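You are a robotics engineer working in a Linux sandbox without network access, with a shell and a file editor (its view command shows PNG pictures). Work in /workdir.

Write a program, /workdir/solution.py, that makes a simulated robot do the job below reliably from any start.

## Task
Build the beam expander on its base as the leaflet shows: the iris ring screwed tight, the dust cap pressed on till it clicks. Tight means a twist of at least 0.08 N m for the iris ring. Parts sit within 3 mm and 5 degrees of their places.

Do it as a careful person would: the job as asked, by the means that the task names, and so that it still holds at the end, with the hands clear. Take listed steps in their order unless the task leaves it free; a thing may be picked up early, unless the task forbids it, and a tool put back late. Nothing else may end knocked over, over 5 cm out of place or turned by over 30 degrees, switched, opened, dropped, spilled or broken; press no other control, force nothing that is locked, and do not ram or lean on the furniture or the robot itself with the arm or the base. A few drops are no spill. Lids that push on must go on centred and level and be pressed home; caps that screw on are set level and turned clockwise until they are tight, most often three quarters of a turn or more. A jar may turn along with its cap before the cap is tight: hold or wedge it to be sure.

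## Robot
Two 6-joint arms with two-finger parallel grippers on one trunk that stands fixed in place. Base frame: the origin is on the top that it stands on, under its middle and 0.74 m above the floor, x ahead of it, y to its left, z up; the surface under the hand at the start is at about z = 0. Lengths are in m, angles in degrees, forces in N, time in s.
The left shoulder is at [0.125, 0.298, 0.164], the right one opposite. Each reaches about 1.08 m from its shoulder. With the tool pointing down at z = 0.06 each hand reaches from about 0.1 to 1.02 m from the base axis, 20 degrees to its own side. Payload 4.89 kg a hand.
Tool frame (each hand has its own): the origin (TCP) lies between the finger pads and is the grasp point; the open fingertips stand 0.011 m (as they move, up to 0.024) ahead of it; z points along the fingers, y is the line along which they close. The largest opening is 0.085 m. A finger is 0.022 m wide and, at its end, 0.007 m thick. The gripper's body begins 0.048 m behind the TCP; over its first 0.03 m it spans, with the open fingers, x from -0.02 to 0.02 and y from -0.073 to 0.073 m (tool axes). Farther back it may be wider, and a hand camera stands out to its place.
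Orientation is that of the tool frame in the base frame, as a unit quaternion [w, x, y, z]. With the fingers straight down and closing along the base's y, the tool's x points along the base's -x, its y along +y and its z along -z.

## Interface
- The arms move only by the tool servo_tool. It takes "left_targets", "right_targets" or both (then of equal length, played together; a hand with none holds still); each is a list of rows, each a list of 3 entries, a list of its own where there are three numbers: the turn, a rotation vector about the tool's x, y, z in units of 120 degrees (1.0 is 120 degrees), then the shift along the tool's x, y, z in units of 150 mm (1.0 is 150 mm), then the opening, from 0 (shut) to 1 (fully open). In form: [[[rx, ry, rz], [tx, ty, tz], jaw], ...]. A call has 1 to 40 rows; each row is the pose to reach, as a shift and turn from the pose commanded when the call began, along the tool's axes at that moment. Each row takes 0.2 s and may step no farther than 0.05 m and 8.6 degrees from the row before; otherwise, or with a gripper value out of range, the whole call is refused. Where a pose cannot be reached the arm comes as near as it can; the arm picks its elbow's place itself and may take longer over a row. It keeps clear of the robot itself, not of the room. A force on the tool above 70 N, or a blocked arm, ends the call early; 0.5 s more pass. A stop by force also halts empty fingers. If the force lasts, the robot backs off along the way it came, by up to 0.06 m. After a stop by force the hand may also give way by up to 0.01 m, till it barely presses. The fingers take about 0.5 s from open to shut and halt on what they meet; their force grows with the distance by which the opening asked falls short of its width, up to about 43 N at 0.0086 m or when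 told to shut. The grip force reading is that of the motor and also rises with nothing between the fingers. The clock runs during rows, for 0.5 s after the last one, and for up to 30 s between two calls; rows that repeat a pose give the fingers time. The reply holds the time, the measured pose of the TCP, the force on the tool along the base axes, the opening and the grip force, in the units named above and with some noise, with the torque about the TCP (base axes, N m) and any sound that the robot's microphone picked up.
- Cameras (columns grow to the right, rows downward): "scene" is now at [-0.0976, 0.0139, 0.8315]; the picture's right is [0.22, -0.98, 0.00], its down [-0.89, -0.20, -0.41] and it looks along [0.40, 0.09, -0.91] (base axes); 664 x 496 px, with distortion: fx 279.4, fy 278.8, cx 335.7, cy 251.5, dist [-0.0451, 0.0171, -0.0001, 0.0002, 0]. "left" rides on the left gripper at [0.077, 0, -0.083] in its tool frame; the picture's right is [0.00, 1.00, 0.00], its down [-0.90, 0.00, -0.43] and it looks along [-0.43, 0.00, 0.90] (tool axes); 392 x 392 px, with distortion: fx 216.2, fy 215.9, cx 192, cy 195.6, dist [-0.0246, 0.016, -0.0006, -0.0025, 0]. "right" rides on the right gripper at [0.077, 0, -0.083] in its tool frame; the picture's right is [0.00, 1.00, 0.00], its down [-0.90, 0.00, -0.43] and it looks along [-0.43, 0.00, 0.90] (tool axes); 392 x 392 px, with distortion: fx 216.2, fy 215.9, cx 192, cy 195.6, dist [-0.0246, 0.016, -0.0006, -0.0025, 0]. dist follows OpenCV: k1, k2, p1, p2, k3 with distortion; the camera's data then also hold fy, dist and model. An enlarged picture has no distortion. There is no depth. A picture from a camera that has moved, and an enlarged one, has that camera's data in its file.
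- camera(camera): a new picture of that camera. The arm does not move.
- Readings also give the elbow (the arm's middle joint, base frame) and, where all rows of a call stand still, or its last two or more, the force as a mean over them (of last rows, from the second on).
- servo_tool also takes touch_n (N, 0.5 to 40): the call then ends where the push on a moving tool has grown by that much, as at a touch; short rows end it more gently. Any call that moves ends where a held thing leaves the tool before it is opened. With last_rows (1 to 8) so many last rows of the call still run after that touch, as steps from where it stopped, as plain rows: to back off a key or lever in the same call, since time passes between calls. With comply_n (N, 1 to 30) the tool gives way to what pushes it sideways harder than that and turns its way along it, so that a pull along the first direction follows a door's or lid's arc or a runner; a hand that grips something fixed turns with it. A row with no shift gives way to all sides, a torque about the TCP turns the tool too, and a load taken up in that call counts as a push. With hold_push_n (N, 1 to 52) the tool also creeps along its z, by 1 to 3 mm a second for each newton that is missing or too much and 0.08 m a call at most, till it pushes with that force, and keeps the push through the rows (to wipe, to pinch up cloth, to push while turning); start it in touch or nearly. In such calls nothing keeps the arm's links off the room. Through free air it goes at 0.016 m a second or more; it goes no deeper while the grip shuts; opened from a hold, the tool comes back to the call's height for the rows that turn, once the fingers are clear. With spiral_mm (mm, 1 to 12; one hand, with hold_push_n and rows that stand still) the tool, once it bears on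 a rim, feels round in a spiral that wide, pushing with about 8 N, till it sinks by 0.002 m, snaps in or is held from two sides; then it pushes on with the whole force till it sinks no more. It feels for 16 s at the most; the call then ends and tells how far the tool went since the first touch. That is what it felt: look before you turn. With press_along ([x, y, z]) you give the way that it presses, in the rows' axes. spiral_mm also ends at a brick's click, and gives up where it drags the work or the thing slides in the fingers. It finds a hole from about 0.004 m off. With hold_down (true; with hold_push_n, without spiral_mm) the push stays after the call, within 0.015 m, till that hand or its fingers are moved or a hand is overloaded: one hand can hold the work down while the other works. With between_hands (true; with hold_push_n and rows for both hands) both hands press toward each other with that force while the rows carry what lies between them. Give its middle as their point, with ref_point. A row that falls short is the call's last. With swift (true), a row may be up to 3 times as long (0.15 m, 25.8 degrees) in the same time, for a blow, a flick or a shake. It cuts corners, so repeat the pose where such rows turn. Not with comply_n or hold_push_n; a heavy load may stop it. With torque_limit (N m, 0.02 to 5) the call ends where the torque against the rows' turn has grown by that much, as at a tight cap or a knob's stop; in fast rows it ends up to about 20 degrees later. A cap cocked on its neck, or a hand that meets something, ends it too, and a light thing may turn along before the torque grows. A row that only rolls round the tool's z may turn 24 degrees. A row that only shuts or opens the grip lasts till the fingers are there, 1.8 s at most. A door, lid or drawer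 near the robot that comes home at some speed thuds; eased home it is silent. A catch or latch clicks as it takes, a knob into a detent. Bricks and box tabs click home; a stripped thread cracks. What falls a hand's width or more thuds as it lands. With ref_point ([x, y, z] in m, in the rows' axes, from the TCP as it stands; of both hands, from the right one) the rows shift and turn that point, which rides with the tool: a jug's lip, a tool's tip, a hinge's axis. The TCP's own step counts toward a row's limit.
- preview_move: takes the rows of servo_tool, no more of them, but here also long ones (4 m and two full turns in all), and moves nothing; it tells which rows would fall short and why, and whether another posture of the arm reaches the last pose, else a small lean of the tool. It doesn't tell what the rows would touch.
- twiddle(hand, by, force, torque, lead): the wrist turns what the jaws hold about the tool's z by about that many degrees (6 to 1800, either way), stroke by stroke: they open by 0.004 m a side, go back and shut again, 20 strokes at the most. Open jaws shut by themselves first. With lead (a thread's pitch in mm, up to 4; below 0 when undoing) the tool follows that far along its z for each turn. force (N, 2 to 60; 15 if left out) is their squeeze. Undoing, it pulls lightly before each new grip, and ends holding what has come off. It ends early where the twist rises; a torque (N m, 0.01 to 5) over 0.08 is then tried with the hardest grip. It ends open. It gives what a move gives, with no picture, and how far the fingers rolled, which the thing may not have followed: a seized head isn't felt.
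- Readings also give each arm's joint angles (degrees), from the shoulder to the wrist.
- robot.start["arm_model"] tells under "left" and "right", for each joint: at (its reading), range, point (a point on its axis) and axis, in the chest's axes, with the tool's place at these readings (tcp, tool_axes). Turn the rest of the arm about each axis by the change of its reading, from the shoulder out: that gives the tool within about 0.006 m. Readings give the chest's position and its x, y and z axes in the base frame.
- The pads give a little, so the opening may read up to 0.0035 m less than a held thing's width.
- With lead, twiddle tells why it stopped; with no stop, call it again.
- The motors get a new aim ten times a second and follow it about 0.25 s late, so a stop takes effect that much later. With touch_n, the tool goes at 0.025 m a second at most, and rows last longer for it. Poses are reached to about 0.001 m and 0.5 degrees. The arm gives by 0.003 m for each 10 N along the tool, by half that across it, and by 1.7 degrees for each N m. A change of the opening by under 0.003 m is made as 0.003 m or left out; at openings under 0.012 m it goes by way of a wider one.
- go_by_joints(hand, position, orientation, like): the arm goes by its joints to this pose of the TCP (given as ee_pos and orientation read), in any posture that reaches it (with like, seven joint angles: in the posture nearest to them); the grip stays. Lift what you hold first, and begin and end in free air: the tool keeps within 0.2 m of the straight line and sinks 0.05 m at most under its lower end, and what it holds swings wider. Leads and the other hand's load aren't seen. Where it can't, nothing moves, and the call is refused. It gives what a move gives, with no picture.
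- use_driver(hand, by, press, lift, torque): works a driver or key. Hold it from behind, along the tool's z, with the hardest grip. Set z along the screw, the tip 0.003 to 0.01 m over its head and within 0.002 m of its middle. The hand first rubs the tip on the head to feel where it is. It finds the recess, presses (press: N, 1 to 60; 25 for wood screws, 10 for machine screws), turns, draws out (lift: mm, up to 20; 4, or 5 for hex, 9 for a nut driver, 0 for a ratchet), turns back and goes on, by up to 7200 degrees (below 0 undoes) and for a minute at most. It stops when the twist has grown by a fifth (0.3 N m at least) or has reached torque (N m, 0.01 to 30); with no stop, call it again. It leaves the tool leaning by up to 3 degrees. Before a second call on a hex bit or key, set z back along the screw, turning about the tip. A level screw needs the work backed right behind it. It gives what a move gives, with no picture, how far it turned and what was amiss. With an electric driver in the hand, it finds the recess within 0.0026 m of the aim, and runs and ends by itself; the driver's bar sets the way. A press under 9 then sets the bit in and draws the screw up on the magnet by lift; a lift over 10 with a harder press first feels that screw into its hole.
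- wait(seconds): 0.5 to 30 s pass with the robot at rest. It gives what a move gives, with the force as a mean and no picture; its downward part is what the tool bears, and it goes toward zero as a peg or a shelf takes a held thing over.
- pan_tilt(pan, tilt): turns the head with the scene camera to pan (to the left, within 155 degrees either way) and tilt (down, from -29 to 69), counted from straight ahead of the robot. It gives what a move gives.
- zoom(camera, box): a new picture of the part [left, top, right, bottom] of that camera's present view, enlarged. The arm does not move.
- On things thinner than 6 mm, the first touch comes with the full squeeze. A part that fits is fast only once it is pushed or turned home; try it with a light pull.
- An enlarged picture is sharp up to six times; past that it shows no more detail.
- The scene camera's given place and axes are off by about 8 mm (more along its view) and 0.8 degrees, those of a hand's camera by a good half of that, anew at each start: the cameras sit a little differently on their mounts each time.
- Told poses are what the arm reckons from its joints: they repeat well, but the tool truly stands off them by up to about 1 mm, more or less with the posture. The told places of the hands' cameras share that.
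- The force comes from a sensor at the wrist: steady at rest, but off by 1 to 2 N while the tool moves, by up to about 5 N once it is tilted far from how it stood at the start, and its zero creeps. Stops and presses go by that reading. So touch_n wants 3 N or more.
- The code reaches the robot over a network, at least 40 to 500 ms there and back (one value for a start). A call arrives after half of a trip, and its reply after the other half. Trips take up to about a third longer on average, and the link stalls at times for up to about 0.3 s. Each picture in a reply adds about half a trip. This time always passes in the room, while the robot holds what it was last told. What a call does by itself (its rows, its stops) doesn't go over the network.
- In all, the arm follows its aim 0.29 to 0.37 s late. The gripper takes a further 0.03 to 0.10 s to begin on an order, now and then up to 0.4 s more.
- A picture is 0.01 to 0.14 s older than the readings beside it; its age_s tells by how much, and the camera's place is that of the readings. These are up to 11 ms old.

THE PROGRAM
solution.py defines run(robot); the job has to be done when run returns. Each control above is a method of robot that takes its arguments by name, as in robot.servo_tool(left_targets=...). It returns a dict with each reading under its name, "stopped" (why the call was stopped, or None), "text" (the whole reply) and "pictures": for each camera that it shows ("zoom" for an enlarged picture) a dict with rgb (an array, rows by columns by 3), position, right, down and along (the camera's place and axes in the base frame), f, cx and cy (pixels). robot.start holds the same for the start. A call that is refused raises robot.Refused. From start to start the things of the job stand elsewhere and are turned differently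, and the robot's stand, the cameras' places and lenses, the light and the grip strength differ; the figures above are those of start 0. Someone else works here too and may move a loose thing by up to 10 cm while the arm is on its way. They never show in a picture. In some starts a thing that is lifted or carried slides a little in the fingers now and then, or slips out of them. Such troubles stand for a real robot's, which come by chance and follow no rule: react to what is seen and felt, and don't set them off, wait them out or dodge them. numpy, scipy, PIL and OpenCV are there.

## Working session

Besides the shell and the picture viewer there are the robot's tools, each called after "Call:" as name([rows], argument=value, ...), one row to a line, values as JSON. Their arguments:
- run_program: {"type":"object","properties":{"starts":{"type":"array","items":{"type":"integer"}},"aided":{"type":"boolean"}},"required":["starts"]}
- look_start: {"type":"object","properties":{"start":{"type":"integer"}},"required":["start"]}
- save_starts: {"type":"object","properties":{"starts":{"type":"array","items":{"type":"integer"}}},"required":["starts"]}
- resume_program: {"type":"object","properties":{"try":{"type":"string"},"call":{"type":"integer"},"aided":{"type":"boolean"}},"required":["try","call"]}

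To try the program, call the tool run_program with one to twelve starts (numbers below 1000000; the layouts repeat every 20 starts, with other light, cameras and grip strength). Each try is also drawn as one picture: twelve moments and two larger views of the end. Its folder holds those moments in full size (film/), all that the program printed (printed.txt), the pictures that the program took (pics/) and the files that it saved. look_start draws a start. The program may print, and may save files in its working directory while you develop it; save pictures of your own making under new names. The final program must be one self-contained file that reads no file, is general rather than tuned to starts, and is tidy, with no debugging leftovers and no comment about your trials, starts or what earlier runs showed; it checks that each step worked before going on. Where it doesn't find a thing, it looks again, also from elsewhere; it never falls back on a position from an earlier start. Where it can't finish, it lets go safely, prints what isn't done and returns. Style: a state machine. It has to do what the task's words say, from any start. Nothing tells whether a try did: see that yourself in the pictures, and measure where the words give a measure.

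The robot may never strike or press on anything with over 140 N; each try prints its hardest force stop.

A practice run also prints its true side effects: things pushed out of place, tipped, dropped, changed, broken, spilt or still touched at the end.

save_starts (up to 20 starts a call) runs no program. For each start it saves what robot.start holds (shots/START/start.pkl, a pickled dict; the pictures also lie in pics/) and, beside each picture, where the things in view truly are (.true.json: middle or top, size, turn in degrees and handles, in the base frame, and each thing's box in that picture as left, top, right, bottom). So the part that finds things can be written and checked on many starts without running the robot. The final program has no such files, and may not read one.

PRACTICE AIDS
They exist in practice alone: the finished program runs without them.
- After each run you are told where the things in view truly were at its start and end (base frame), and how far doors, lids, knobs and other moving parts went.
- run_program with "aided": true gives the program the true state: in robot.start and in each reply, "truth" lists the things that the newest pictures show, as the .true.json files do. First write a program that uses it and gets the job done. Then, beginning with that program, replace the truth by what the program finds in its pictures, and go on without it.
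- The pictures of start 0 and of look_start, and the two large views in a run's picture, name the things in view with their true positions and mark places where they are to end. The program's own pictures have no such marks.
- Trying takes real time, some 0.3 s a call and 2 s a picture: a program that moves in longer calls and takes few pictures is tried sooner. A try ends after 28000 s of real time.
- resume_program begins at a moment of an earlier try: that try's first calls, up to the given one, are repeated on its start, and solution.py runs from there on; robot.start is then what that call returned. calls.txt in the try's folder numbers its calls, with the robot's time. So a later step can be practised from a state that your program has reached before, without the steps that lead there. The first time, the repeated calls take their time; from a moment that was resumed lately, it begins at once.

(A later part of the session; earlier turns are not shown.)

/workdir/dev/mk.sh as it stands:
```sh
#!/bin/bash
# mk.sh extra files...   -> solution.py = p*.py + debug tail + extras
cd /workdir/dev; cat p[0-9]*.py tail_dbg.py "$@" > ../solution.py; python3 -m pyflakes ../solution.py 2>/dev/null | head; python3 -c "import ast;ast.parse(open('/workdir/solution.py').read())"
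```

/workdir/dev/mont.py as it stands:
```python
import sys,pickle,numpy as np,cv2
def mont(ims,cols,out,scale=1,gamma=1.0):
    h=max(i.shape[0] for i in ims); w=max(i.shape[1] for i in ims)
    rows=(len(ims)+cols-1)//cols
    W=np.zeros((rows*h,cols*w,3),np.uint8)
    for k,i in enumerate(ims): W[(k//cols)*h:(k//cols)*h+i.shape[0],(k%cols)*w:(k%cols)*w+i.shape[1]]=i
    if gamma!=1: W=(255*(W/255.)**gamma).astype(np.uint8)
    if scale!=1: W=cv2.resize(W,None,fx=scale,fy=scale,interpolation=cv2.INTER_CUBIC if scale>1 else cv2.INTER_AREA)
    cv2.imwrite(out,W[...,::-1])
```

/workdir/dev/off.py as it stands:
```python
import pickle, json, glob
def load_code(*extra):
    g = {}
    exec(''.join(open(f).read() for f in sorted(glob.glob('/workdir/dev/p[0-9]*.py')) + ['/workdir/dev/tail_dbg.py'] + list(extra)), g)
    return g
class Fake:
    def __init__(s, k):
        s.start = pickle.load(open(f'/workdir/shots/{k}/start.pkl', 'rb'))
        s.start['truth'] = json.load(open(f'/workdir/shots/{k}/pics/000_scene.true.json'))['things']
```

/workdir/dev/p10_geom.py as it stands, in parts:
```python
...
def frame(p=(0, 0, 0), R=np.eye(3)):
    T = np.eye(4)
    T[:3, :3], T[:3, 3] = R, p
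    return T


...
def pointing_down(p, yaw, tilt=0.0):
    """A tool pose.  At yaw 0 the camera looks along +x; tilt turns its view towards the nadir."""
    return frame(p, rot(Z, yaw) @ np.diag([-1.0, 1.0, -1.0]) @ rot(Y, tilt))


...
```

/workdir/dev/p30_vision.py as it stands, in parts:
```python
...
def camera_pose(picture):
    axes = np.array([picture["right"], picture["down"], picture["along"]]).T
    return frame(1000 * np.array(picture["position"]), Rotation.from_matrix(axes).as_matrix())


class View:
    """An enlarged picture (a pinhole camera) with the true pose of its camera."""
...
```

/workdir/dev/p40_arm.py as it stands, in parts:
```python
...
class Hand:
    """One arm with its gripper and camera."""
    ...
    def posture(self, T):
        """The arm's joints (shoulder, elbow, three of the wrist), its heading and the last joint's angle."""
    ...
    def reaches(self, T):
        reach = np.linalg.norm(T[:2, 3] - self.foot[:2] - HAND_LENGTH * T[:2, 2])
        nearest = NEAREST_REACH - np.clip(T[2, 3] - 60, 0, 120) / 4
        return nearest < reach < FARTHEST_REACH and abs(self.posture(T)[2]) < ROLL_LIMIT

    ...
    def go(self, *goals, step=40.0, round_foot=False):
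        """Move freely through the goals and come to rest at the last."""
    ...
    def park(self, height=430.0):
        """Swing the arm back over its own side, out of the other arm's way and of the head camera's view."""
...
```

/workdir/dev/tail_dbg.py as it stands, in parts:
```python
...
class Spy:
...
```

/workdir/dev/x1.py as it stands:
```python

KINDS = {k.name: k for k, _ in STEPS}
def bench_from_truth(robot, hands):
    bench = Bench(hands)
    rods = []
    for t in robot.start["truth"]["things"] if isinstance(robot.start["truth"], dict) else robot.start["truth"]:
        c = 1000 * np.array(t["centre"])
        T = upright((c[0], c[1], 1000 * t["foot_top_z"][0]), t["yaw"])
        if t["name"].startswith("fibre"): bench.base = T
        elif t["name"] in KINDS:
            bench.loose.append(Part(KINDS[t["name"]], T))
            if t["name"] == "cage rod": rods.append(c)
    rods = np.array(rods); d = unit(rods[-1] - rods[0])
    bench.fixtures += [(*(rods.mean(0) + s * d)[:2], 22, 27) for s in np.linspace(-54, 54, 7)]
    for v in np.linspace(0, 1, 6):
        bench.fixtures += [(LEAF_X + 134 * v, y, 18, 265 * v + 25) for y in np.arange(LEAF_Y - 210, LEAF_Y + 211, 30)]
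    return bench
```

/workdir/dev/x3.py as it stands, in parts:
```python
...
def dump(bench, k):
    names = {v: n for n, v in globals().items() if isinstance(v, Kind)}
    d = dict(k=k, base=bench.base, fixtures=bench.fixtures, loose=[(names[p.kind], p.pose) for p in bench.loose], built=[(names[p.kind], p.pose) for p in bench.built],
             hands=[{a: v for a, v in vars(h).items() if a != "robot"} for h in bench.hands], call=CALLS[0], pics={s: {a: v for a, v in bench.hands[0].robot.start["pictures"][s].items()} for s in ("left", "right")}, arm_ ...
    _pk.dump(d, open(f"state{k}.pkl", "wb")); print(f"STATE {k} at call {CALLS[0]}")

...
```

```bash
cd /workdir; cat dev/x3.py; ls runs runs/022_start20 runs/022_start20/pics; ls shots | head -30
```

```text
LEAF_X, LEAF_Y = 460, -10
STATE = "/workdir/dev/state/"

def dump(bench, k):
    names = {v: n for n, v in globals().items() if isinstance(v, Kind)}
    d = dict(k=k, base=bench.base, fixtures=bench.fixtures, loose=[(names[p.kind], p.pose) for p in bench.loose], built=[(names[p.kind], p.pose) for p in bench.built],
             hands=[{a: v for a, v in vars(h).items() if a != "robot"} for h in bench.hands], call=CALLS[0], pics={s: {a: v for a, v in bench.hands[0].robot.start["pictures"][s].items()} for s in ("left", "right")}, arm_model=bench.hands[0].robot.start["arm_model"])
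    _pk.dump(d, open(f"state{k}.pkl", "wb")); print(f"STATE {k} at call {CALLS[0]}")

def restore(robot, path):
    d = _pk.load(open(path, "rb"))
    robot.start = dict(robot.start, pictures=d["pics"], arm_model=d["arm_model"])
    hands = []
    for h in d["hands"]:
        hand = Hand.__new__(Hand); vars(hand).update(h); hand.robot = robot; hands.append(hand)
    bench = Bench(hands); bench.base = d["base"]; bench.fixtures = d["fixtures"]
    bench.loose = [Part(globals()[n], T) for n, T in d["loose"]]; bench.built = [Part(globals()[n], T) for n, T in d["built"]]
    CALLS[0] = d["call"]
    return bench, d["k"]

def tru(robot, name, near):
    c = [t for t in robot.truth if t["name"] == name]
    if not c: return None
    t = min(c, key=lambda t: np.linalg.norm(1000 * np.array(t["centre"]) - near))
    return t["centre"], t["yaw"], t["tilt"], t["foot_top_z"]

def use(bench, hand):
    for other in bench.hands:
        if other is not hand and not other.parked: other.park()
    hand.unpark()

def pick_options(part):
    kind = part.kind
    turns = np.arange(0, 360, 90 if kind.square else 15)
    options = []
    for turn in turns:
        G = part.pose @ kind.grasp(turn)
        top = apply(part.pose, kind.shape.height * Z)
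        over = shifted(G, 45 * Z)
        eye = (over @ CAMERA_MOUNT)[:3, 3]
        options.append([G, shifted(over, (top - eye) * [0.6, 0.6, 0])])
    return options

def pick(bench, hand, part):
    kind = part.kind; opening = kind.width + 14
    rating, poses = bench.best(hand, pick_options(part), opening, but=part)
    print("pick", kind.name, hand.side, "rating", round(rating, 1), "yaw", round(tool_yaw(poses[0])))
    hand.asked_opening = opening
    bench.travel(hand, poses[1])
    top = apply(part.pose, (kind.shape.height - 5) * Z)
    v1 = hand.look(top, kind.radius + 12)
    spread = (5, 5, 0.5, 0, 0, 3 * kind.square)
    shape = ROD_HEAD if kind is ROD else kind.shape
    f = locate(v1, shape, [part.pose], 10, spread, [hand.screen()]); note("above " + kind.name, v1, shape, f, [hand.screen()])
    grip_local = inverse(part.pose) @ poses[0]
    G = f.pose @ grip_local
    hand.go(shifted(G, (kind.shape.height - kind.tips[1] + 5) * Z))
    if hand.feel((G, 5), force=6): say(hand, "touch on descent")
    hand.go(G)
    v2 = hand.look(top, max(kind.radius, kind.shape.height * .7 * (kind is not ROD)) + 6)
    f2 = refine([v2], shape, f.pose, spread, [hand.screen()]); note("at", v2, shape, f2, [hand.screen()])
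    f3 = refine([v1, v2], shape, f.pose, spread[:2] + (2,) + spread[3:], [hand.screen()])
    print("  above", f.pose[:3, 3], "at", f2.pose[:3, 3], "both", f3.pose[:3, 3], yaw_of(f3.pose).round(1), "true", tru(hand.robot, kind.name, top))
    before = inverse(v2.tool) @ f3.pose
    ok = hand.grip(kind.width); say(hand, f"grip {ok}")
    lift = 110 + 30 - kind.tips[1] if kind is ROD else 25
    hand.go(shifted(hand.aim, lift * Z), step=10)
    say(hand, "lifted")
    held = in_hand(hand, kind, before)
    print("  in hand: before", desc(kind, before), "after", desc(kind, held))
    bench.loose.remove(part)
    return Part(kind, held)

def desc(kind, held):
    return np.r_[apply(held, kind.tips[1] * Z), np.degrees(np.arcsin(held[:2, 2]))]

def in_hand(hand, kind, prior, tag="in hand"):
    turn = heading(prior[:3, :3].T @ Y) - 90
    turn = np.round(turn / 90) * 90 if kind.square else turn
    prior = prior @ upright((0, 0, 0), turn)
    scr = [hand.screen()]
    if kind is ROD:
        v = hand.look(apply(hand.pose @ prior, 112 * Z), 18)
        P = v.tool @ prior
        head = locate(v, ROD_HEAD, [shifted(P, -s * Z) for s in np.arange(0, 28, 1.5)], 0.5, (0.2, 1, 10, 0, 0, 0), scr, prior=P); note(tag + " head", v, ROD_HEAD, head, scr)
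        if tag == "in hand": return inverse(v.tool) @ head.pose
        v2 = hand.look(apply(head.pose, 2 * Z), 15)
        foot = refine([v2], ROD_FOOT, head.pose, (1, .3, 0, 0, 0, 0), scr); note(tag + " foot", v2, ROD_FOOT, foot, scr)
        axis = unit(apply(head.pose, 125 * Z) - foot.pose[:3, 3])
        return inverse(v.tool) @ frame(foot.pose[:3, 3], turn_onto(P[:3, 2], axis) @ P[:3, :3])
    mid = apply(hand.pose @ prior, kind.shape.height / 2 * Z)
    v = hand.look(mid, max(kind.radius, kind.shape.height * .7) + 8)
    P = v.tool @ prior
    f = locate(v, kind.shape, [shifted(P, -s * Z) for s in np.arange(0, 10, 1.5)], 1.5, (0.5, 1.0, 5, 2, 4, 2 * kind.square), scr, pivot=kind.tips[1] * Z, prior=P)
    note(tag, v, kind.shape, f, scr)
    return inverse(v.tool) @ f.pose

def place_options(bench, kind, seat, held):
    turns = np.arange(0, 360, 15 if not (kind.square or kind in (GOLD, PURPLE, LONG_TUBE) or seat[2] == 124.4) else 90)
    options = []
    for turn in turns:
        G = bench.base @ upright(seat, turn) @ inverse(held)
        top = max(bench.tower().height, seat[2] + kind.entry)
        over = shifted(G, (top + 8 - seat[2]) * Z)
        eye = (over @ CAMERA_MOUNT)[:3, 3]
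        out = unit(-G[:3, 0] * [1, 1, 0])
        options.append([G, over, shifted(over, (kind.radius + 22) * out * (1 if kind.tilt < 20 else -1.6))])
    return options

def fit_tower(bench, hand, held, z, tag="tower"):
    v = hand.look(apply(bench.base, z * Z), 36)
    screens = [hand.screen()] + ([(held.kind.shape, hand.pose @ held.pose)] if held else [])
    tower = bench.tower()
    f = refine([v], tower, bench.base, (3, 3, 0.3, 0, 0, 2), screens, pivot=z * Z)
    note(tag, v, tower, f, screens)
    print("  tower moved", (f.pose[:3, 3] - bench.base[:3, 3]), round(yaw_of(f.pose) - yaw_of(bench.base), 2), "score", round(f.score, 2))
    bench.base = f.pose
    return v, screens

def approach(bench, hand, held, seat):
    kind = held.kind
    options = place_options(bench, kind, seat, held.pose)
    rating, poses = bench.best(hand, options, kind.width + 6, but=None if kind is ROD else BASE)
    print("place", kind.name, "rating", round(rating, 1), "yaw", round(tool_yaw(poses[0])))
    turn = yaw_of(inverse(bench.base) @ poses[0] @ held.pose)
    bench.travel(hand, poses[2], held, margin=7)
    say(hand, "at tower")
    again = in_hand(hand, kind, held.pose, "again")
    print("  in hand again", desc(kind, again))
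    held.pose = again
    z = seat[2] + kind.entry if kind is not ROD else 54
    v, screens = fit_tower(bench, hand, held, z)
    target = bench.base @ upright(seat, turn)
    if kind.square:
        tips = []
        for at in ROD_HOLES:
            P = bench.base @ upright((*at, 26))
            f = locate(v, ROD_HEAD, [P], 2, (2, 2, 0.2, 0, 0, 0), screens)
            tips.append(np.r_[apply(inverse(bench.base), f.pose[:3, 3]) - (*at, 26), f.score])
        print("  rod tips off", np.array(tips).ravel())
    return target, v, screens, poses

def place(bench, hand, held, seat):
    kind = held.kind
    target, v, screens, poses = approach(bench, hand, held, seat)
    G = target @ inverse(held.pose)
    over = shifted(G, (poses[1][2, 3] - poses[0][2, 3]) * Z)
    hand.go(over)
    if hand.feel((shifted(G, (kind.entry + 3) * Z), 3.0), force=4): say(hand, "TOUCH on the way"); print((hand.pose @ held.pose)[:3, 3] - target[:3, 3]); hand.look(apply(hand.pose, 0 * Z), 60); raise Trouble("x")
    if kind is GOLD: print("  in hand low", desc(kind, in_hand(hand, kind, held.pose, "low")))
    print("  aim error", (hand.pose @ held.pose)[:3, 3] - target[:3, 3], rotvec(hand.pose[:3, :3] @ G[:3, :3].T)); say(hand, "hover")
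    legs = [(shifted(G, (kind.entry - 4) * Z), 1.0)] + ([(shifted(G, 3 * Z), 2.5)] if kind.entry > 12 else []) + [(shifted(G, -4 * Z), 1.0)]
    touched = hand.feel(*legs, force=5)
    say(hand, f"touched {touched}")
    print("  short by", (hand.pose @ held.pose)[:3, 3] - target[:3, 3])
    assert (hand.pose @ held.pose)[2, 3] - target[2, 3] < 2.2, "not home"
    hand.release(kind.width + 8); say(hand, "released")
    bench.built.append(Part(kind, upright(seat, 0)))
    hand.go(over, poses[2], step=15)
    fit_tower(bench, hand, None, seat[2] + kind.shape.height if kind is not ROD else 54, "placed")
    print("  true", tru(hand.robot, kind.name, apply(target, kind.shape.height / 2 * Z)))

def choose(bench, kind, current):
    rated = []
    for part in bench.loose:
        if part.kind is kind:
            for hand in bench.hands:
                keep = [(h, h.pose) for h in bench.hands]
                other = next(h for h in bench.hands if h is not hand)
                other.pose = pointing_down(other.foot + rot(Z, -other.inward * 125) @ (400 * X) + 430 * Z, -other.inward * 125)
                r = bench.best(hand, pick_options(part), kind.width + 14, but=part)[0]
                for h, p in keep: h.pose = p
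                rated.append((min(r, 8) + 3 * (hand is current) + r / 100, hand, part))
    return max(rated, key=lambda e: e[0])[1:]

def do_step(bench, k, placer=None):
    kind, seat = STEPS[k]
    current = next(h for h in bench.hands if not h.parked)
    current, part = choose(bench, kind, current)
    use(bench, current)
    for _ in range(3):
        try:
            held = pick(bench, current, part); break
        except Dropped as e:
            say(current, "DROPPED"); print(current.text); current.set_opening(kind.width + 14)
    (placer or place)(bench, current, held, seat)
    dump(bench, k + 1)

def place_gold(bench, hand, held, seat, off=(0, 0, 0)):
    kind = held.kind
    target, v, screens, poses = approach(bench, hand, held, seat)
    G = target @ inverse(held.pose) @ frame(off)
    over = shifted(G, (poses[1][2, 3] - poses[0][2, 3]) * Z)
    hand.go(over)
    low = shifted(G, (104.5 + fingertip(25.4) - G[2, 3]) * Z)
    t = hand.feel((low, 3.0), force=4); say(hand, f"low {t}")
    hand.wait(0.5); say(hand, "rest")
    print("  in hand low", desc(kind, in_hand(hand, kind, held.pose, "low")))
    print("  aim error", (hand.pose @ held.pose)[:3, 3] - target[:3, 3], rotvec(hand.pose[:3, :3] @ G[:3, :3].T))
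    hand.release(kind.width + 4); say(hand, "released"); print(hand.text[-200:])
    bench.built.append(Part(kind, upright(seat, 0)))
    hand.go(over, poses[2], step=15)
    fit_tower(bench, hand, None, seat[2] + kind.shape.height, "placed")
    print("  true", tru(hand.robot, kind.name, apply(target, kind.shape.height / 2 * Z)))

def place_iris(bench, hand, held, seat):
    kind = held.kind
    target, v, screens, poses = approach(bench, hand, held, seat)
    G = target @ inverse(held.pose)
    over = shifted(G, (poses[1][2, 3] - poses[0][2, 3]) * Z)
    hand.go(over)
    t = hand.feel((shifted(G, 9 * Z), 3.0), (shifted(G, -2 * Z), 1.0), force=4); say(hand, f"touch {t}")
    print("  short by", (hand.pose @ held.pose)[:3, 3] - target[:3, 3], "roll", hand.posture(hand.pose)[2], hand.robot.last[hand.side + "_joint angles"])
    hand.look(apply(target, 0 * Z), 35)
    bench.built.append(Part(kind, upright(seat, 0)))
runs:
002_start3
003_start3
004_start3
005_start3
006_start3
006_start5
007_start3
008_start3
009_start3
010_start3
011_start3
012_start3
013_start3
014_start3
015_start3
016_start3
017_start3
018_start18
019_start18
020_start18
021_start18
022_start20
022_start21
022_start22
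022_start26
022_start29
022_start31
022_start33
022_start35
022_start37
022_start38

runs/022_start20:
calls.txt
film
film.png
pics
printed.txt
solution.py
tiles.pkl

runs/022_start20/pics:
000_left.json
000_left.png
000_right.json
000_right.png
000_scene.json
000_scene.png
009_scene.json
009_scene.png
010_zoom.json
010_zoom.png
011_zoom.json
011_zoom.png
012_zoom.json
012_zoom.png
013_zoom.json
013_zoom.png
014_zoom.json
014_zoom.png
015_zoom.json
015_zoom.png
016_zoom.json
016_zoom.png
017_zoom.json
017_zoom.png
018_zoom.json
018_zoom.png
019_zoom.json
019_zoom.png
020_zoom.json
020_zoom.png
021_zoom.json
021_zoom.png
0
1
10
11
12
13
14
15
16
17
18
19
2
3
4
5
6
7
8
9
```

View /workdir/start0/pics/000_scene.png

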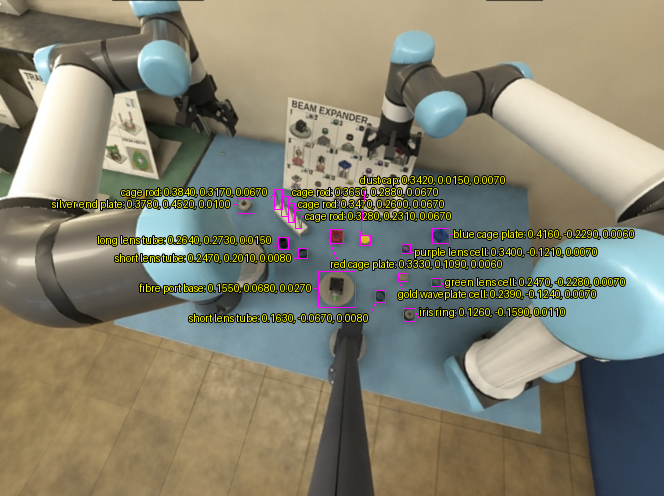

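```bash
cd /workdir/dev; cat > s1.py <<'EOF'
from off import *
import sys
from mont import mont
globals().update(load_code('x1.py','x3.py'))
def load(s):
    return pickle.load(open(f'/workdir/runs/022_start{s}/tiles.pkl','rb'))
def stitch(tiles, px=1.3, box=(-40,720,-640,640)):
    C = camera_pose(tiles[0]); eye = C[:3,3]
    f = px*eye[2]
    R = np.array([-Y, -X, -Z]).T
    W,H = int((box[3]-box[2])*px), int((box[1]-box[0])*px)
    cx, cy = (box[3]-eye[1])*px, (box[1]-eye[0])*px
    K = np.array([[f,0,cx],[0,f,cy],[0,0,1]])
    acc = np.zeros((H,W,3),np.float32); ws=np.zeros((H,W,1),np.float32)
    for t in tiles:
        Kt = np.array([[t['f'],0,t['cx']],[0,t['f'],t['cy']],[0,0,1]])
        Hm = K @ R.T @ camera_pose(t)[:3,:3] @ np.linalg.inv(Kt)
        h,w = t['rgb'].shape[:2]
        wt = np.minimum.outer(np.minimum(np.arange(h),np.arange(h)[::-1]),np.minimum(np.arange(w),np.arange(w)[::-1])).astype(np.float32)
        wt = cv2.warpPerspective(wt,Hm,(W,H))[...,None]
        acc += cv2.warpPerspective(t['rgb'].astype(np.float32),Hm,(W,H),flags=cv2.INTER_CUBIC)*wt; ws+=wt
    return View(dict(rgb=np.clip(acc/np.maximum(ws,1e-3),0,255).astype(np.uint8),f=f,cx=cx,cy=cy), frame(eye,R))
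if __name__=='__main__':
    for s in (20,21):
        d=load(s); print(len(d['tiles']), d['tiles'][0]['rgb'].shape, d['tiles'][0]['f'], [(t['cx'],t['cy']) for t in d['tiles']][:3], d['whole']['f'])
        v=stitch(d['tiles'])
        cv2.imwrite(f'/workdir/pics/st{s}.png', v.rgb[...,::-1])
        print([(t['name'],t['centre']) for t in d['truth']])
EOF
python3 s1.py
```

```text
12 (498, 664, 3) 1375.2 [(1186.3, 412.5), (1187.0, 129.7), (1183.8, -147.7)] 285.3
[('fibre port base', [0.155, 0.068, 0.027]), ('cage rod', [0.384, 0.317, 0.067]), ('cage rod', [0.365, 0.288, 0.067]), ('cage rod', [0.347, 0.26, 0.067]), ('cage rod', [0.328, 0.231, 0.067]), ('green lens cell', [0.247, -0.228, 0.007]), ('short lens tube', [0.247, 0.201, 0.008]), ('red cage plate', [0.333, 0.109, 0.006]), ('gold waveplate cell', [0.239, -0.124, 0.007]), ('long lens tube', [0.264, 0.273, 0.015]), ('blue cage plate', [0.416, -0.229, 0.006]), ('purple lens cell', [0.34, -0.121, 0.007]), ('short lens tube', [0.163, -0.067, 0.008]), ('silver end plate', [0.378, 0.452, 0.01]), ('iris ring', [0.126, -0.159, 0.011]), ('dust cap', [0.342, 0.015, 0.007])]
15 (498, 664, 3) 1652.4 [(1427.7, 495.7), (1429.0, 105.4), (1426.6, -281.6)] 344.3
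[('fibre port base', [0.183, 0.041, 0.027]), ('cage rod', [0.356, 0.291, 0.067]), ('cage rod', [0.351, 0.257, 0.067]), ('cage rod', [0.345, 0.224, 0.067]), ('cage rod', [0.34, 0.19, 0.067]), ('green lens cell', [0.12, -0.107, 0.007]), ('short lens tube', [0.384, 0.102, 0.008]), ('red cage plate', [0.244, 0.218, 0.006]), ('gold waveplate cell', [0.145, -0.245, 0.007]), ('long lens tube', [0.241, -0.396, 0.015]), ('blue cage plate', [0.332, -0.002, 0.006]), ('purple lens cell', [0.313, -0.168, 0.007]), ('short lens tube', [0.338, -0.081, 0.008]), ('silver end plate', [0.17, 0.236, 0.01]), ('iris ring', [0.44, -0.123, 0.011]), ('dust cap', [0.19, -0.133, 0.007])]
```

View /workdir/pics/st20.png

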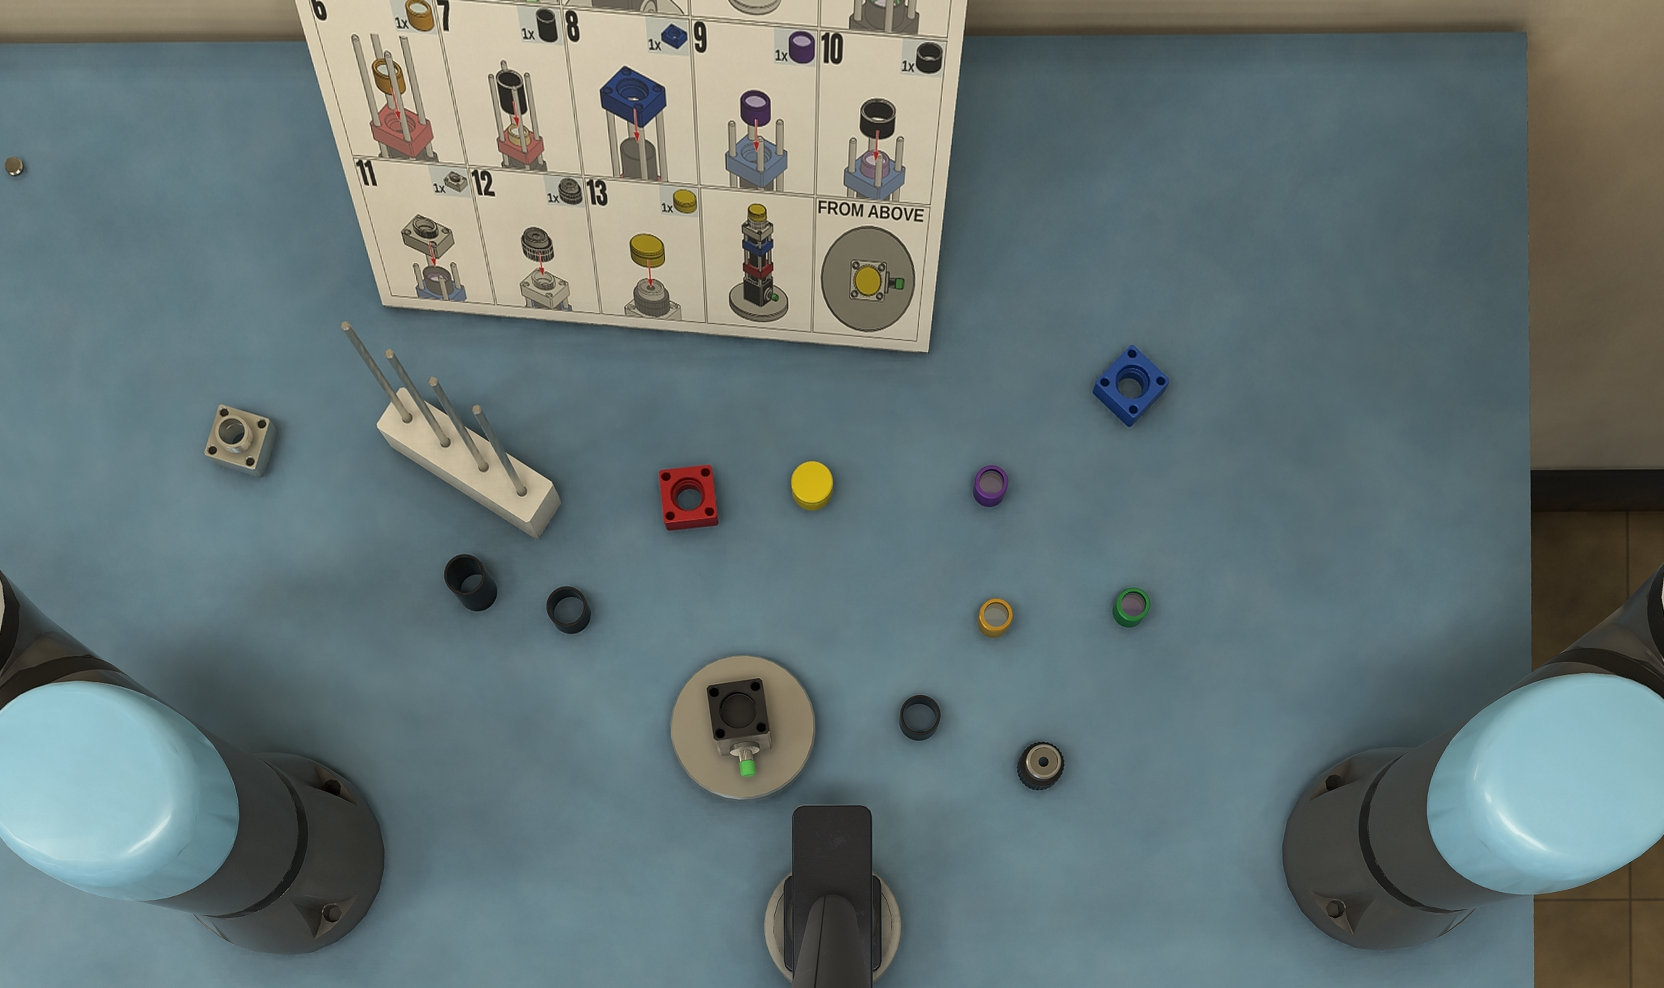

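View /workdir/pics/st21.png

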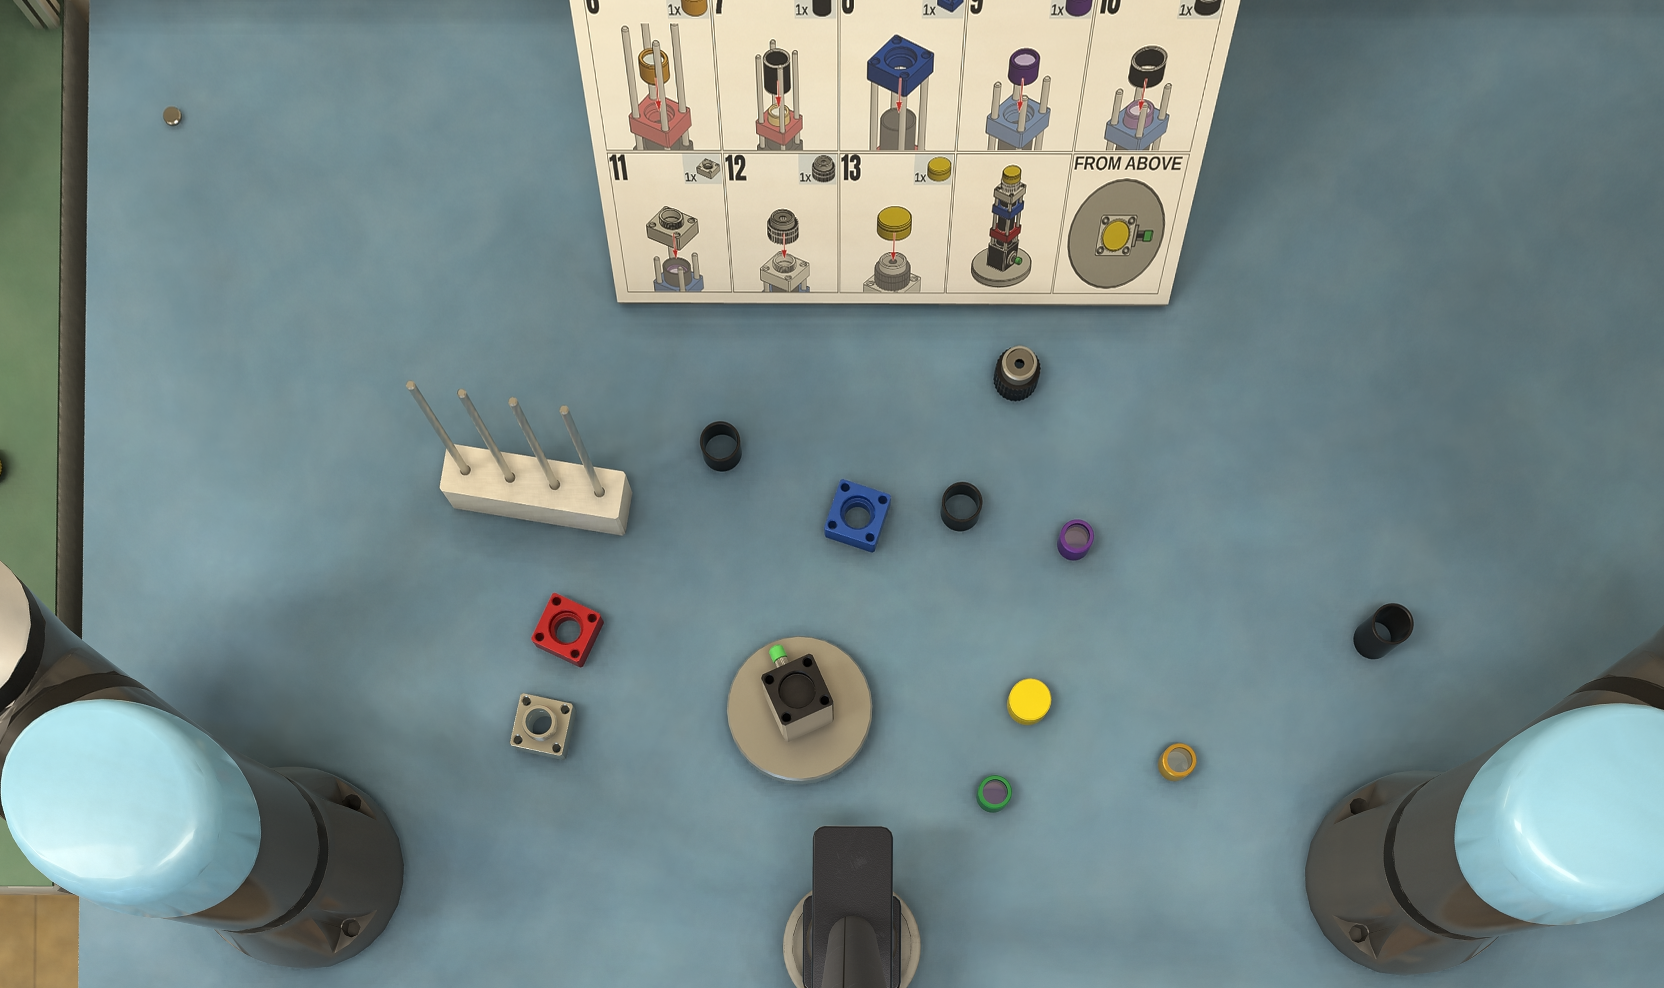

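```bash
cd /workdir/dev; cat > s2.py <<'EOF'
from s1 import *
ims=[]
for s in (22,26,29,31,33,35,37,38):
    d=load(s); v=stitch(d['tiles']); ims.append(v.rgb); print(s,len(d['tiles']),d['whole']['f'],camera_pose(d['whole'])[:3,3])
mont(ims,2,'/workdir/pics/a.png',0.5)
EOF
python3 s2.py
```

```text
22 12 295.5 [-90.7   0.  836.1]
26 15 305.8 [-90.6  -0.1 836.2]
29 12 276.5 [-90.8   0.1 836. ]
31 15 321.6 [-90.7  -0.1 836. ]
33 15 322.6 [-90.9   0.  835.9]
35 12 260.9 [-90.7   0.1 836.1]
37 12 270.3 [-90.8   0.  836. ]
38 12 304.3 [-90.8   0.  835.9]
```

View /workdir/pics/a.png

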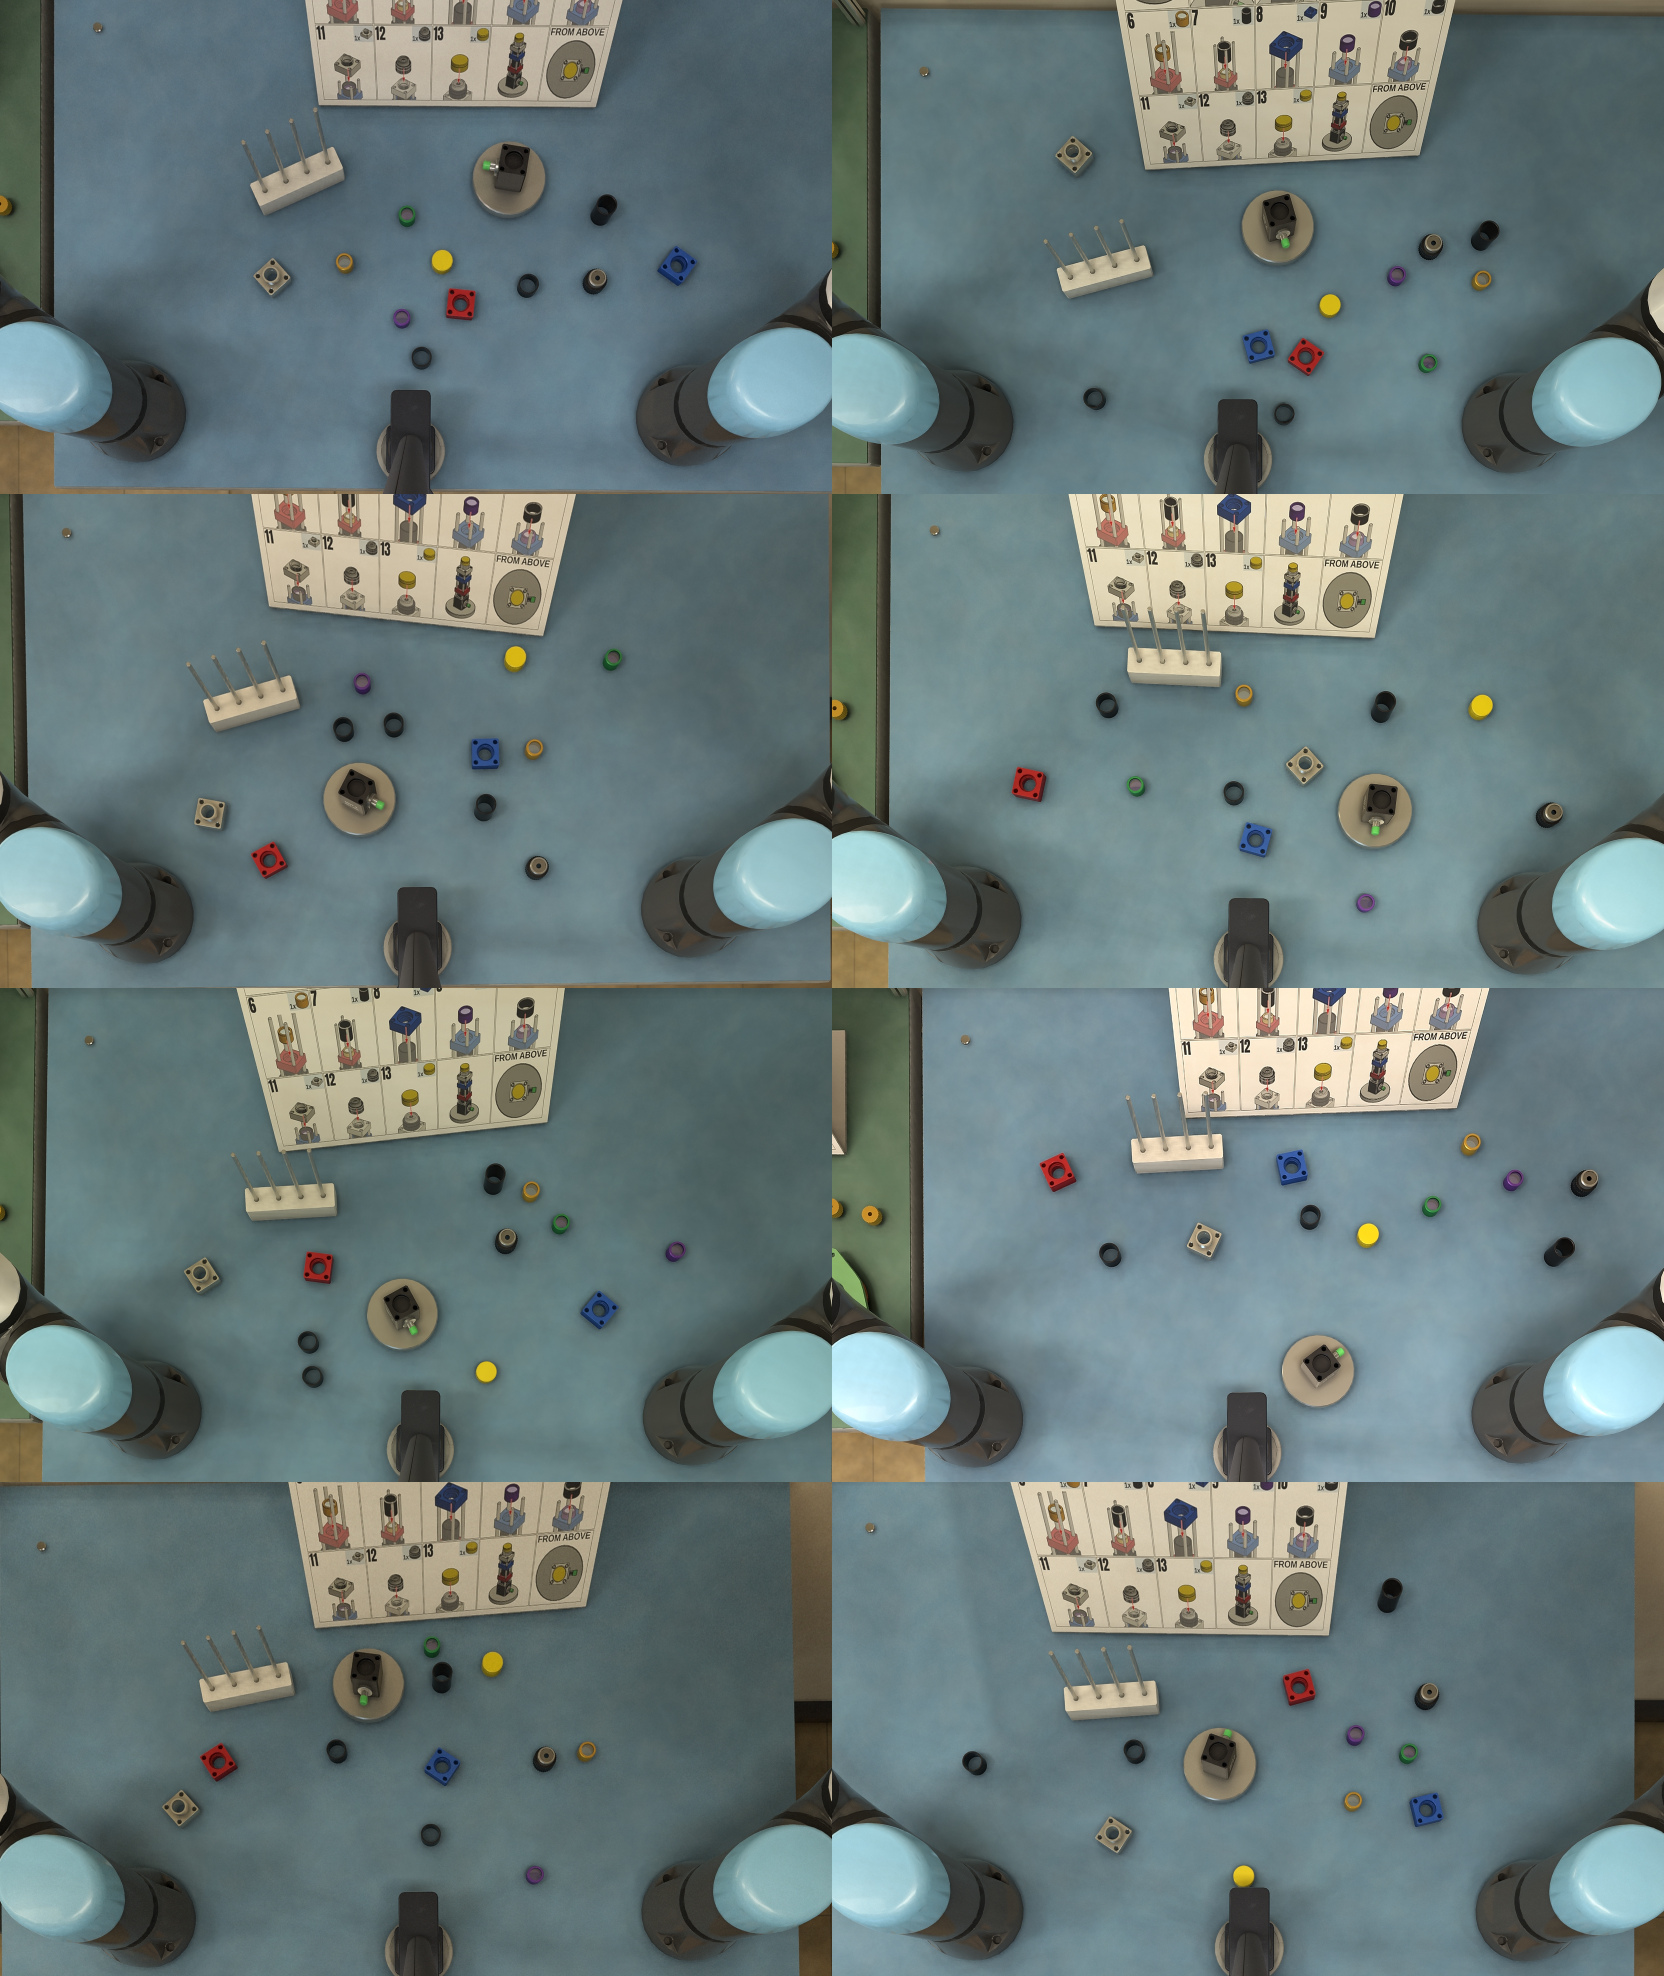

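```bash
cd /workdir; ls runs/022_start38/film; python3 -c "
from PIL import Image
import glob
for f in sorted(glob.glob('runs/022_start38/film/*')): print(f, Image.open(f).size)"; cat runs/022_start38/printed.txt; python3 - <<'EOF'
import json,glob
import numpy as np
for k in range(20):
    t=json.load(open(f'/workdir/shots/{k}/pics/000_scene.true.json'))['things']
    print(k,' '.join(f"{x['name'].split()[0][:3]}({x['centre'][0]*1000:.0f},{x['centre'][1]*1000:.0f})" for x in t if x['name']!='cage rod'))
EOF
```

```text
00_0s.png
01_0s.png
02_9s.png
03_9s.png
04_9s.png
05_17s.png
06_17s.png
07_18s.png
08_18s.png
09_18s.png
10_19s.png
11_19s.png
runs/022_start38/film/00_0s.png (640, 400)
runs/022_start38/film/01_0s.png (640, 400)
runs/022_start38/film/02_9s.png (640, 400)
runs/022_start38/film/03_9s.png (640, 400)
runs/022_start38/film/04_9s.png (640, 400)
runs/022_start38/film/05_17s.png (640, 400)
runs/022_start38/film/06_17s.png (640, 400)
runs/022_start38/film/07_18s.png (640, 400)
runs/022_start38/film/08_18s.png (640, 400)
runs/022_start38/film/09_18s.png (640, 400)
runs/022_start38/film/10_19s.png (640, 400)
runs/022_start38/film/11_19s.png (640, 400)
[4 3] [] [-90.8   0.  835.9]
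0 fib(155,68) gre(247,-228) sho(247,201) red(333,109) gol(239,-124) lon(264,273) blu(416,-229) pur(340,-121) sho(163,-67) sil(378,452) iri(126,-159) dus(342,15)
1 fib(183,41) gre(120,-107) sho(384,102) red(244,218) gol(145,-245) lon(241,-396) blu(332,-2) pur(313,-168) sho(338,-81) sil(170,236) iri(440,-123) dus(190,-133)
2 fib(416,-145) gre(360,8) sho(256,-176) red(228,-74) gol(288,102) lon(367,-287) blu(289,-403) pur(205,15) sho(145,-15) sil(265,211) iri(264,-278) dus(292,-45)
3 fib(277,-5) gre(169,78) sho(248,233) red(204,139) gol(161,-72) lon(402,-82) blu(270,-318) pur(189,-242) sho(139,-122) sil(393,1) iri(347,-162) dus(292,-166)
4 fib(294,-25) gre(178,-356) sho(104,187) red(166,62) gol(138,-209) lon(222,-184) blu(288,-179) pur(338,107) sho(60,102) sil(321,303) iri(110,-81) dus(80,-140)
5 fib(338,-43) gre(265,-300) sho(158,236) red(312,353) gol(151,-108) lon(489,-349) blu(288,-201) pur(233,-76) sho(392,-239) sil(167,150) iri(431,-147) dus(437,37)
6 fib(357,-59) sho(95,219) red(161,-103) gol(279,-372) lon(343,-374) blu(177,-31) pur(285,-242) sho(73,-70) sil(463,249) iri(330,-294) dus(239,-139) exp(555,-61)
7 fib(161,-45) gre(307,-253) sho(431,234) red(111,146) lon(381,-243) blu(449,-339) pur(265,-136) sho(309,-63) sil(253,350) iri(179,-269) dus(387,9) exp(537,-67)
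8 fib(305,80) gre(229,-19) sho(173,237) red(378,451) gol(321,-67) lon(415,62) blu(398,-48) pur(285,174) sho(255,-164) sil(302,272) iri(316,-237) dus(152,51)
9 fib(230,86) gre(439,-301) sho(343,32) red(140,225) gol(304,-180) lon(213,-104) blu(298,-106) pur(407,80) sho(337,109) sil(211,313) iri(124,-184) dus(442,-153)
10 fib(242,84) gre(386,-253) sho(364,12) red(124,-74) gol(312,-241) lon(306,-125) blu(332,-434) pur(374,-152) sho(135,-151) sil(214,207) iri(344,-323) dus(256,-156)
11 fib(226,-186) gre(261,172) sho(252,25) red(262,332) gol(398,11) lon(378,-195) blu(183,-9) pur(89,-174) sho(381,216) sil(292,-80) dus(384,-343) exp(591,23)
12 fib(160,119) gre(296,-391) sho(194,-54) red(190,247) gol(353,-198) lon(411,-160) blu(382,-264) pur(511,-207) sho(350,-48) sil(336,351) iri(336,-127) dus(249,-61)
13 fib(213,30) gre(356,-213) sho(169,176) red(286,162) gol(405,-166) lon(420,-108) blu(223,-274) pur(314,-390) sho(116,169) sil(271,343) iri(329,-129) dus(125,-100)
14 fib(211,-43) gre(312,132) sho(317,-32) red(434,58) gol(275,-234) lon(402,-252) blu(390,-175) pur(401,-380) sho(221,92) sil(293,259) iri(153,-169) dus(379,-115)
15 fib(127,-108) gre(378,-284) sho(363,-98) red(435,287) gol(472,-345) lon(303,-474) blu(440,-71) pur(417,-409) sho(308,207) sil(327,63) iri(411,-517) dus(335,-186)
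16 fib(168,46) gre(387,-141) sho(281,12) red(216,220) gol(98,-224) lon(192,-191) blu(267,-363) pur(416,-12) sho(360,-33) sil(177,-129) iri(249,-121) dus(415,-261)
17 fib(415,72) gre(474,-26) sho(314,122) red(300,305) gol(308,-262) lon(421,-41) blu(289,-40) pur(119,-179) sho(183,-21) sil(228,362) iri(297,-197) dus(446,-119)
18 fib(280,45) gre(298,-240) red(399,-74) gol(226,-156) lon(532,-210) blu(214,-268) pur(326,-160) sho(301,174) sil(174,205) iri(385,-268) dus(112,9) exp(578,89)
19 fib(311,-30) gre(260,-384) sho(381,235) red(204,-82) gol(404,-385) lon(435,-131) blu(294,85) pur(421,-4) sho(206,204) sil(146,70) iri(367,-172) dus(332,-418)
```

View /workdir/runs/022_start38/film.png

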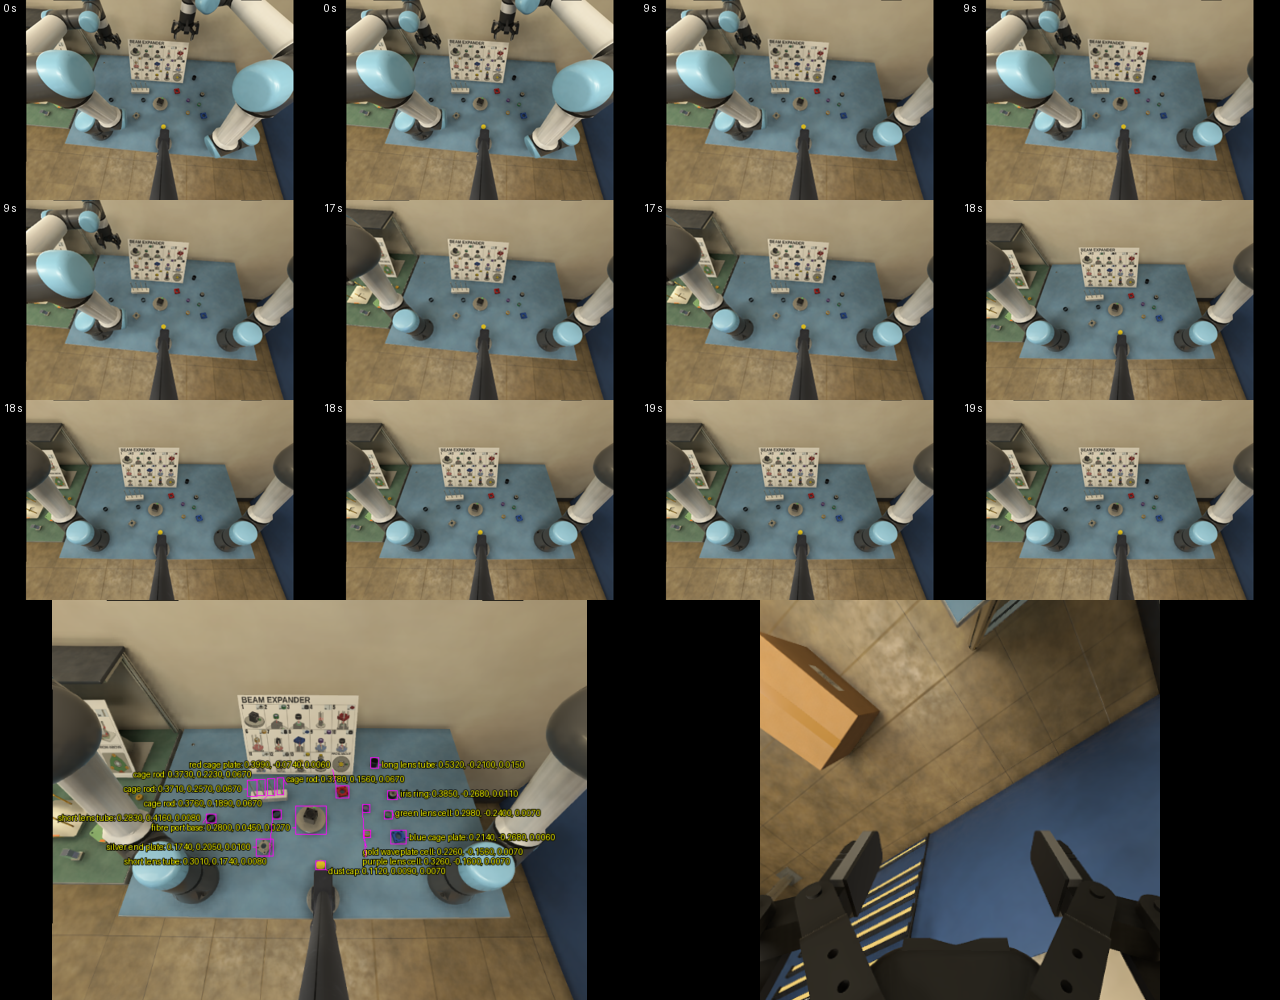

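```bash
cd /workdir/dev; cat > x7.py <<'EOF'
def run(robot):
    robot = Spy(robot)
    hands = [Hand(robot, "right"), Hand(robot, "left")]
    hands[1].park()
    h = hands[0]
    out = []
    for p, yaw, tilt in (((330, -150, 330), 155, -25), ((30, -150, 400), 90, -10), ((-30, -200, 330), 80, -35)):
        T = pointing_down(p, yaw, tilt)
        print(h.reaches(T), h.posture(T)[2])
        try:
            h.go(T)
        except Trouble as e:
            print(e, h.text[:300]); h.aim = h.pose
        out.append(robot.camera(camera="right")["pictures"]["right"])
        out.append(robot.zoom(camera="right", box=[0, 0, 391, 391])["pictures"]["zoom"])
    _pk.dump(out, open("mast.pkl", "wb"))
    print(robot.start["arm_model"]["right"]["point"])
EOF
./mk.sh x7.py
```

```text
(no output)
```

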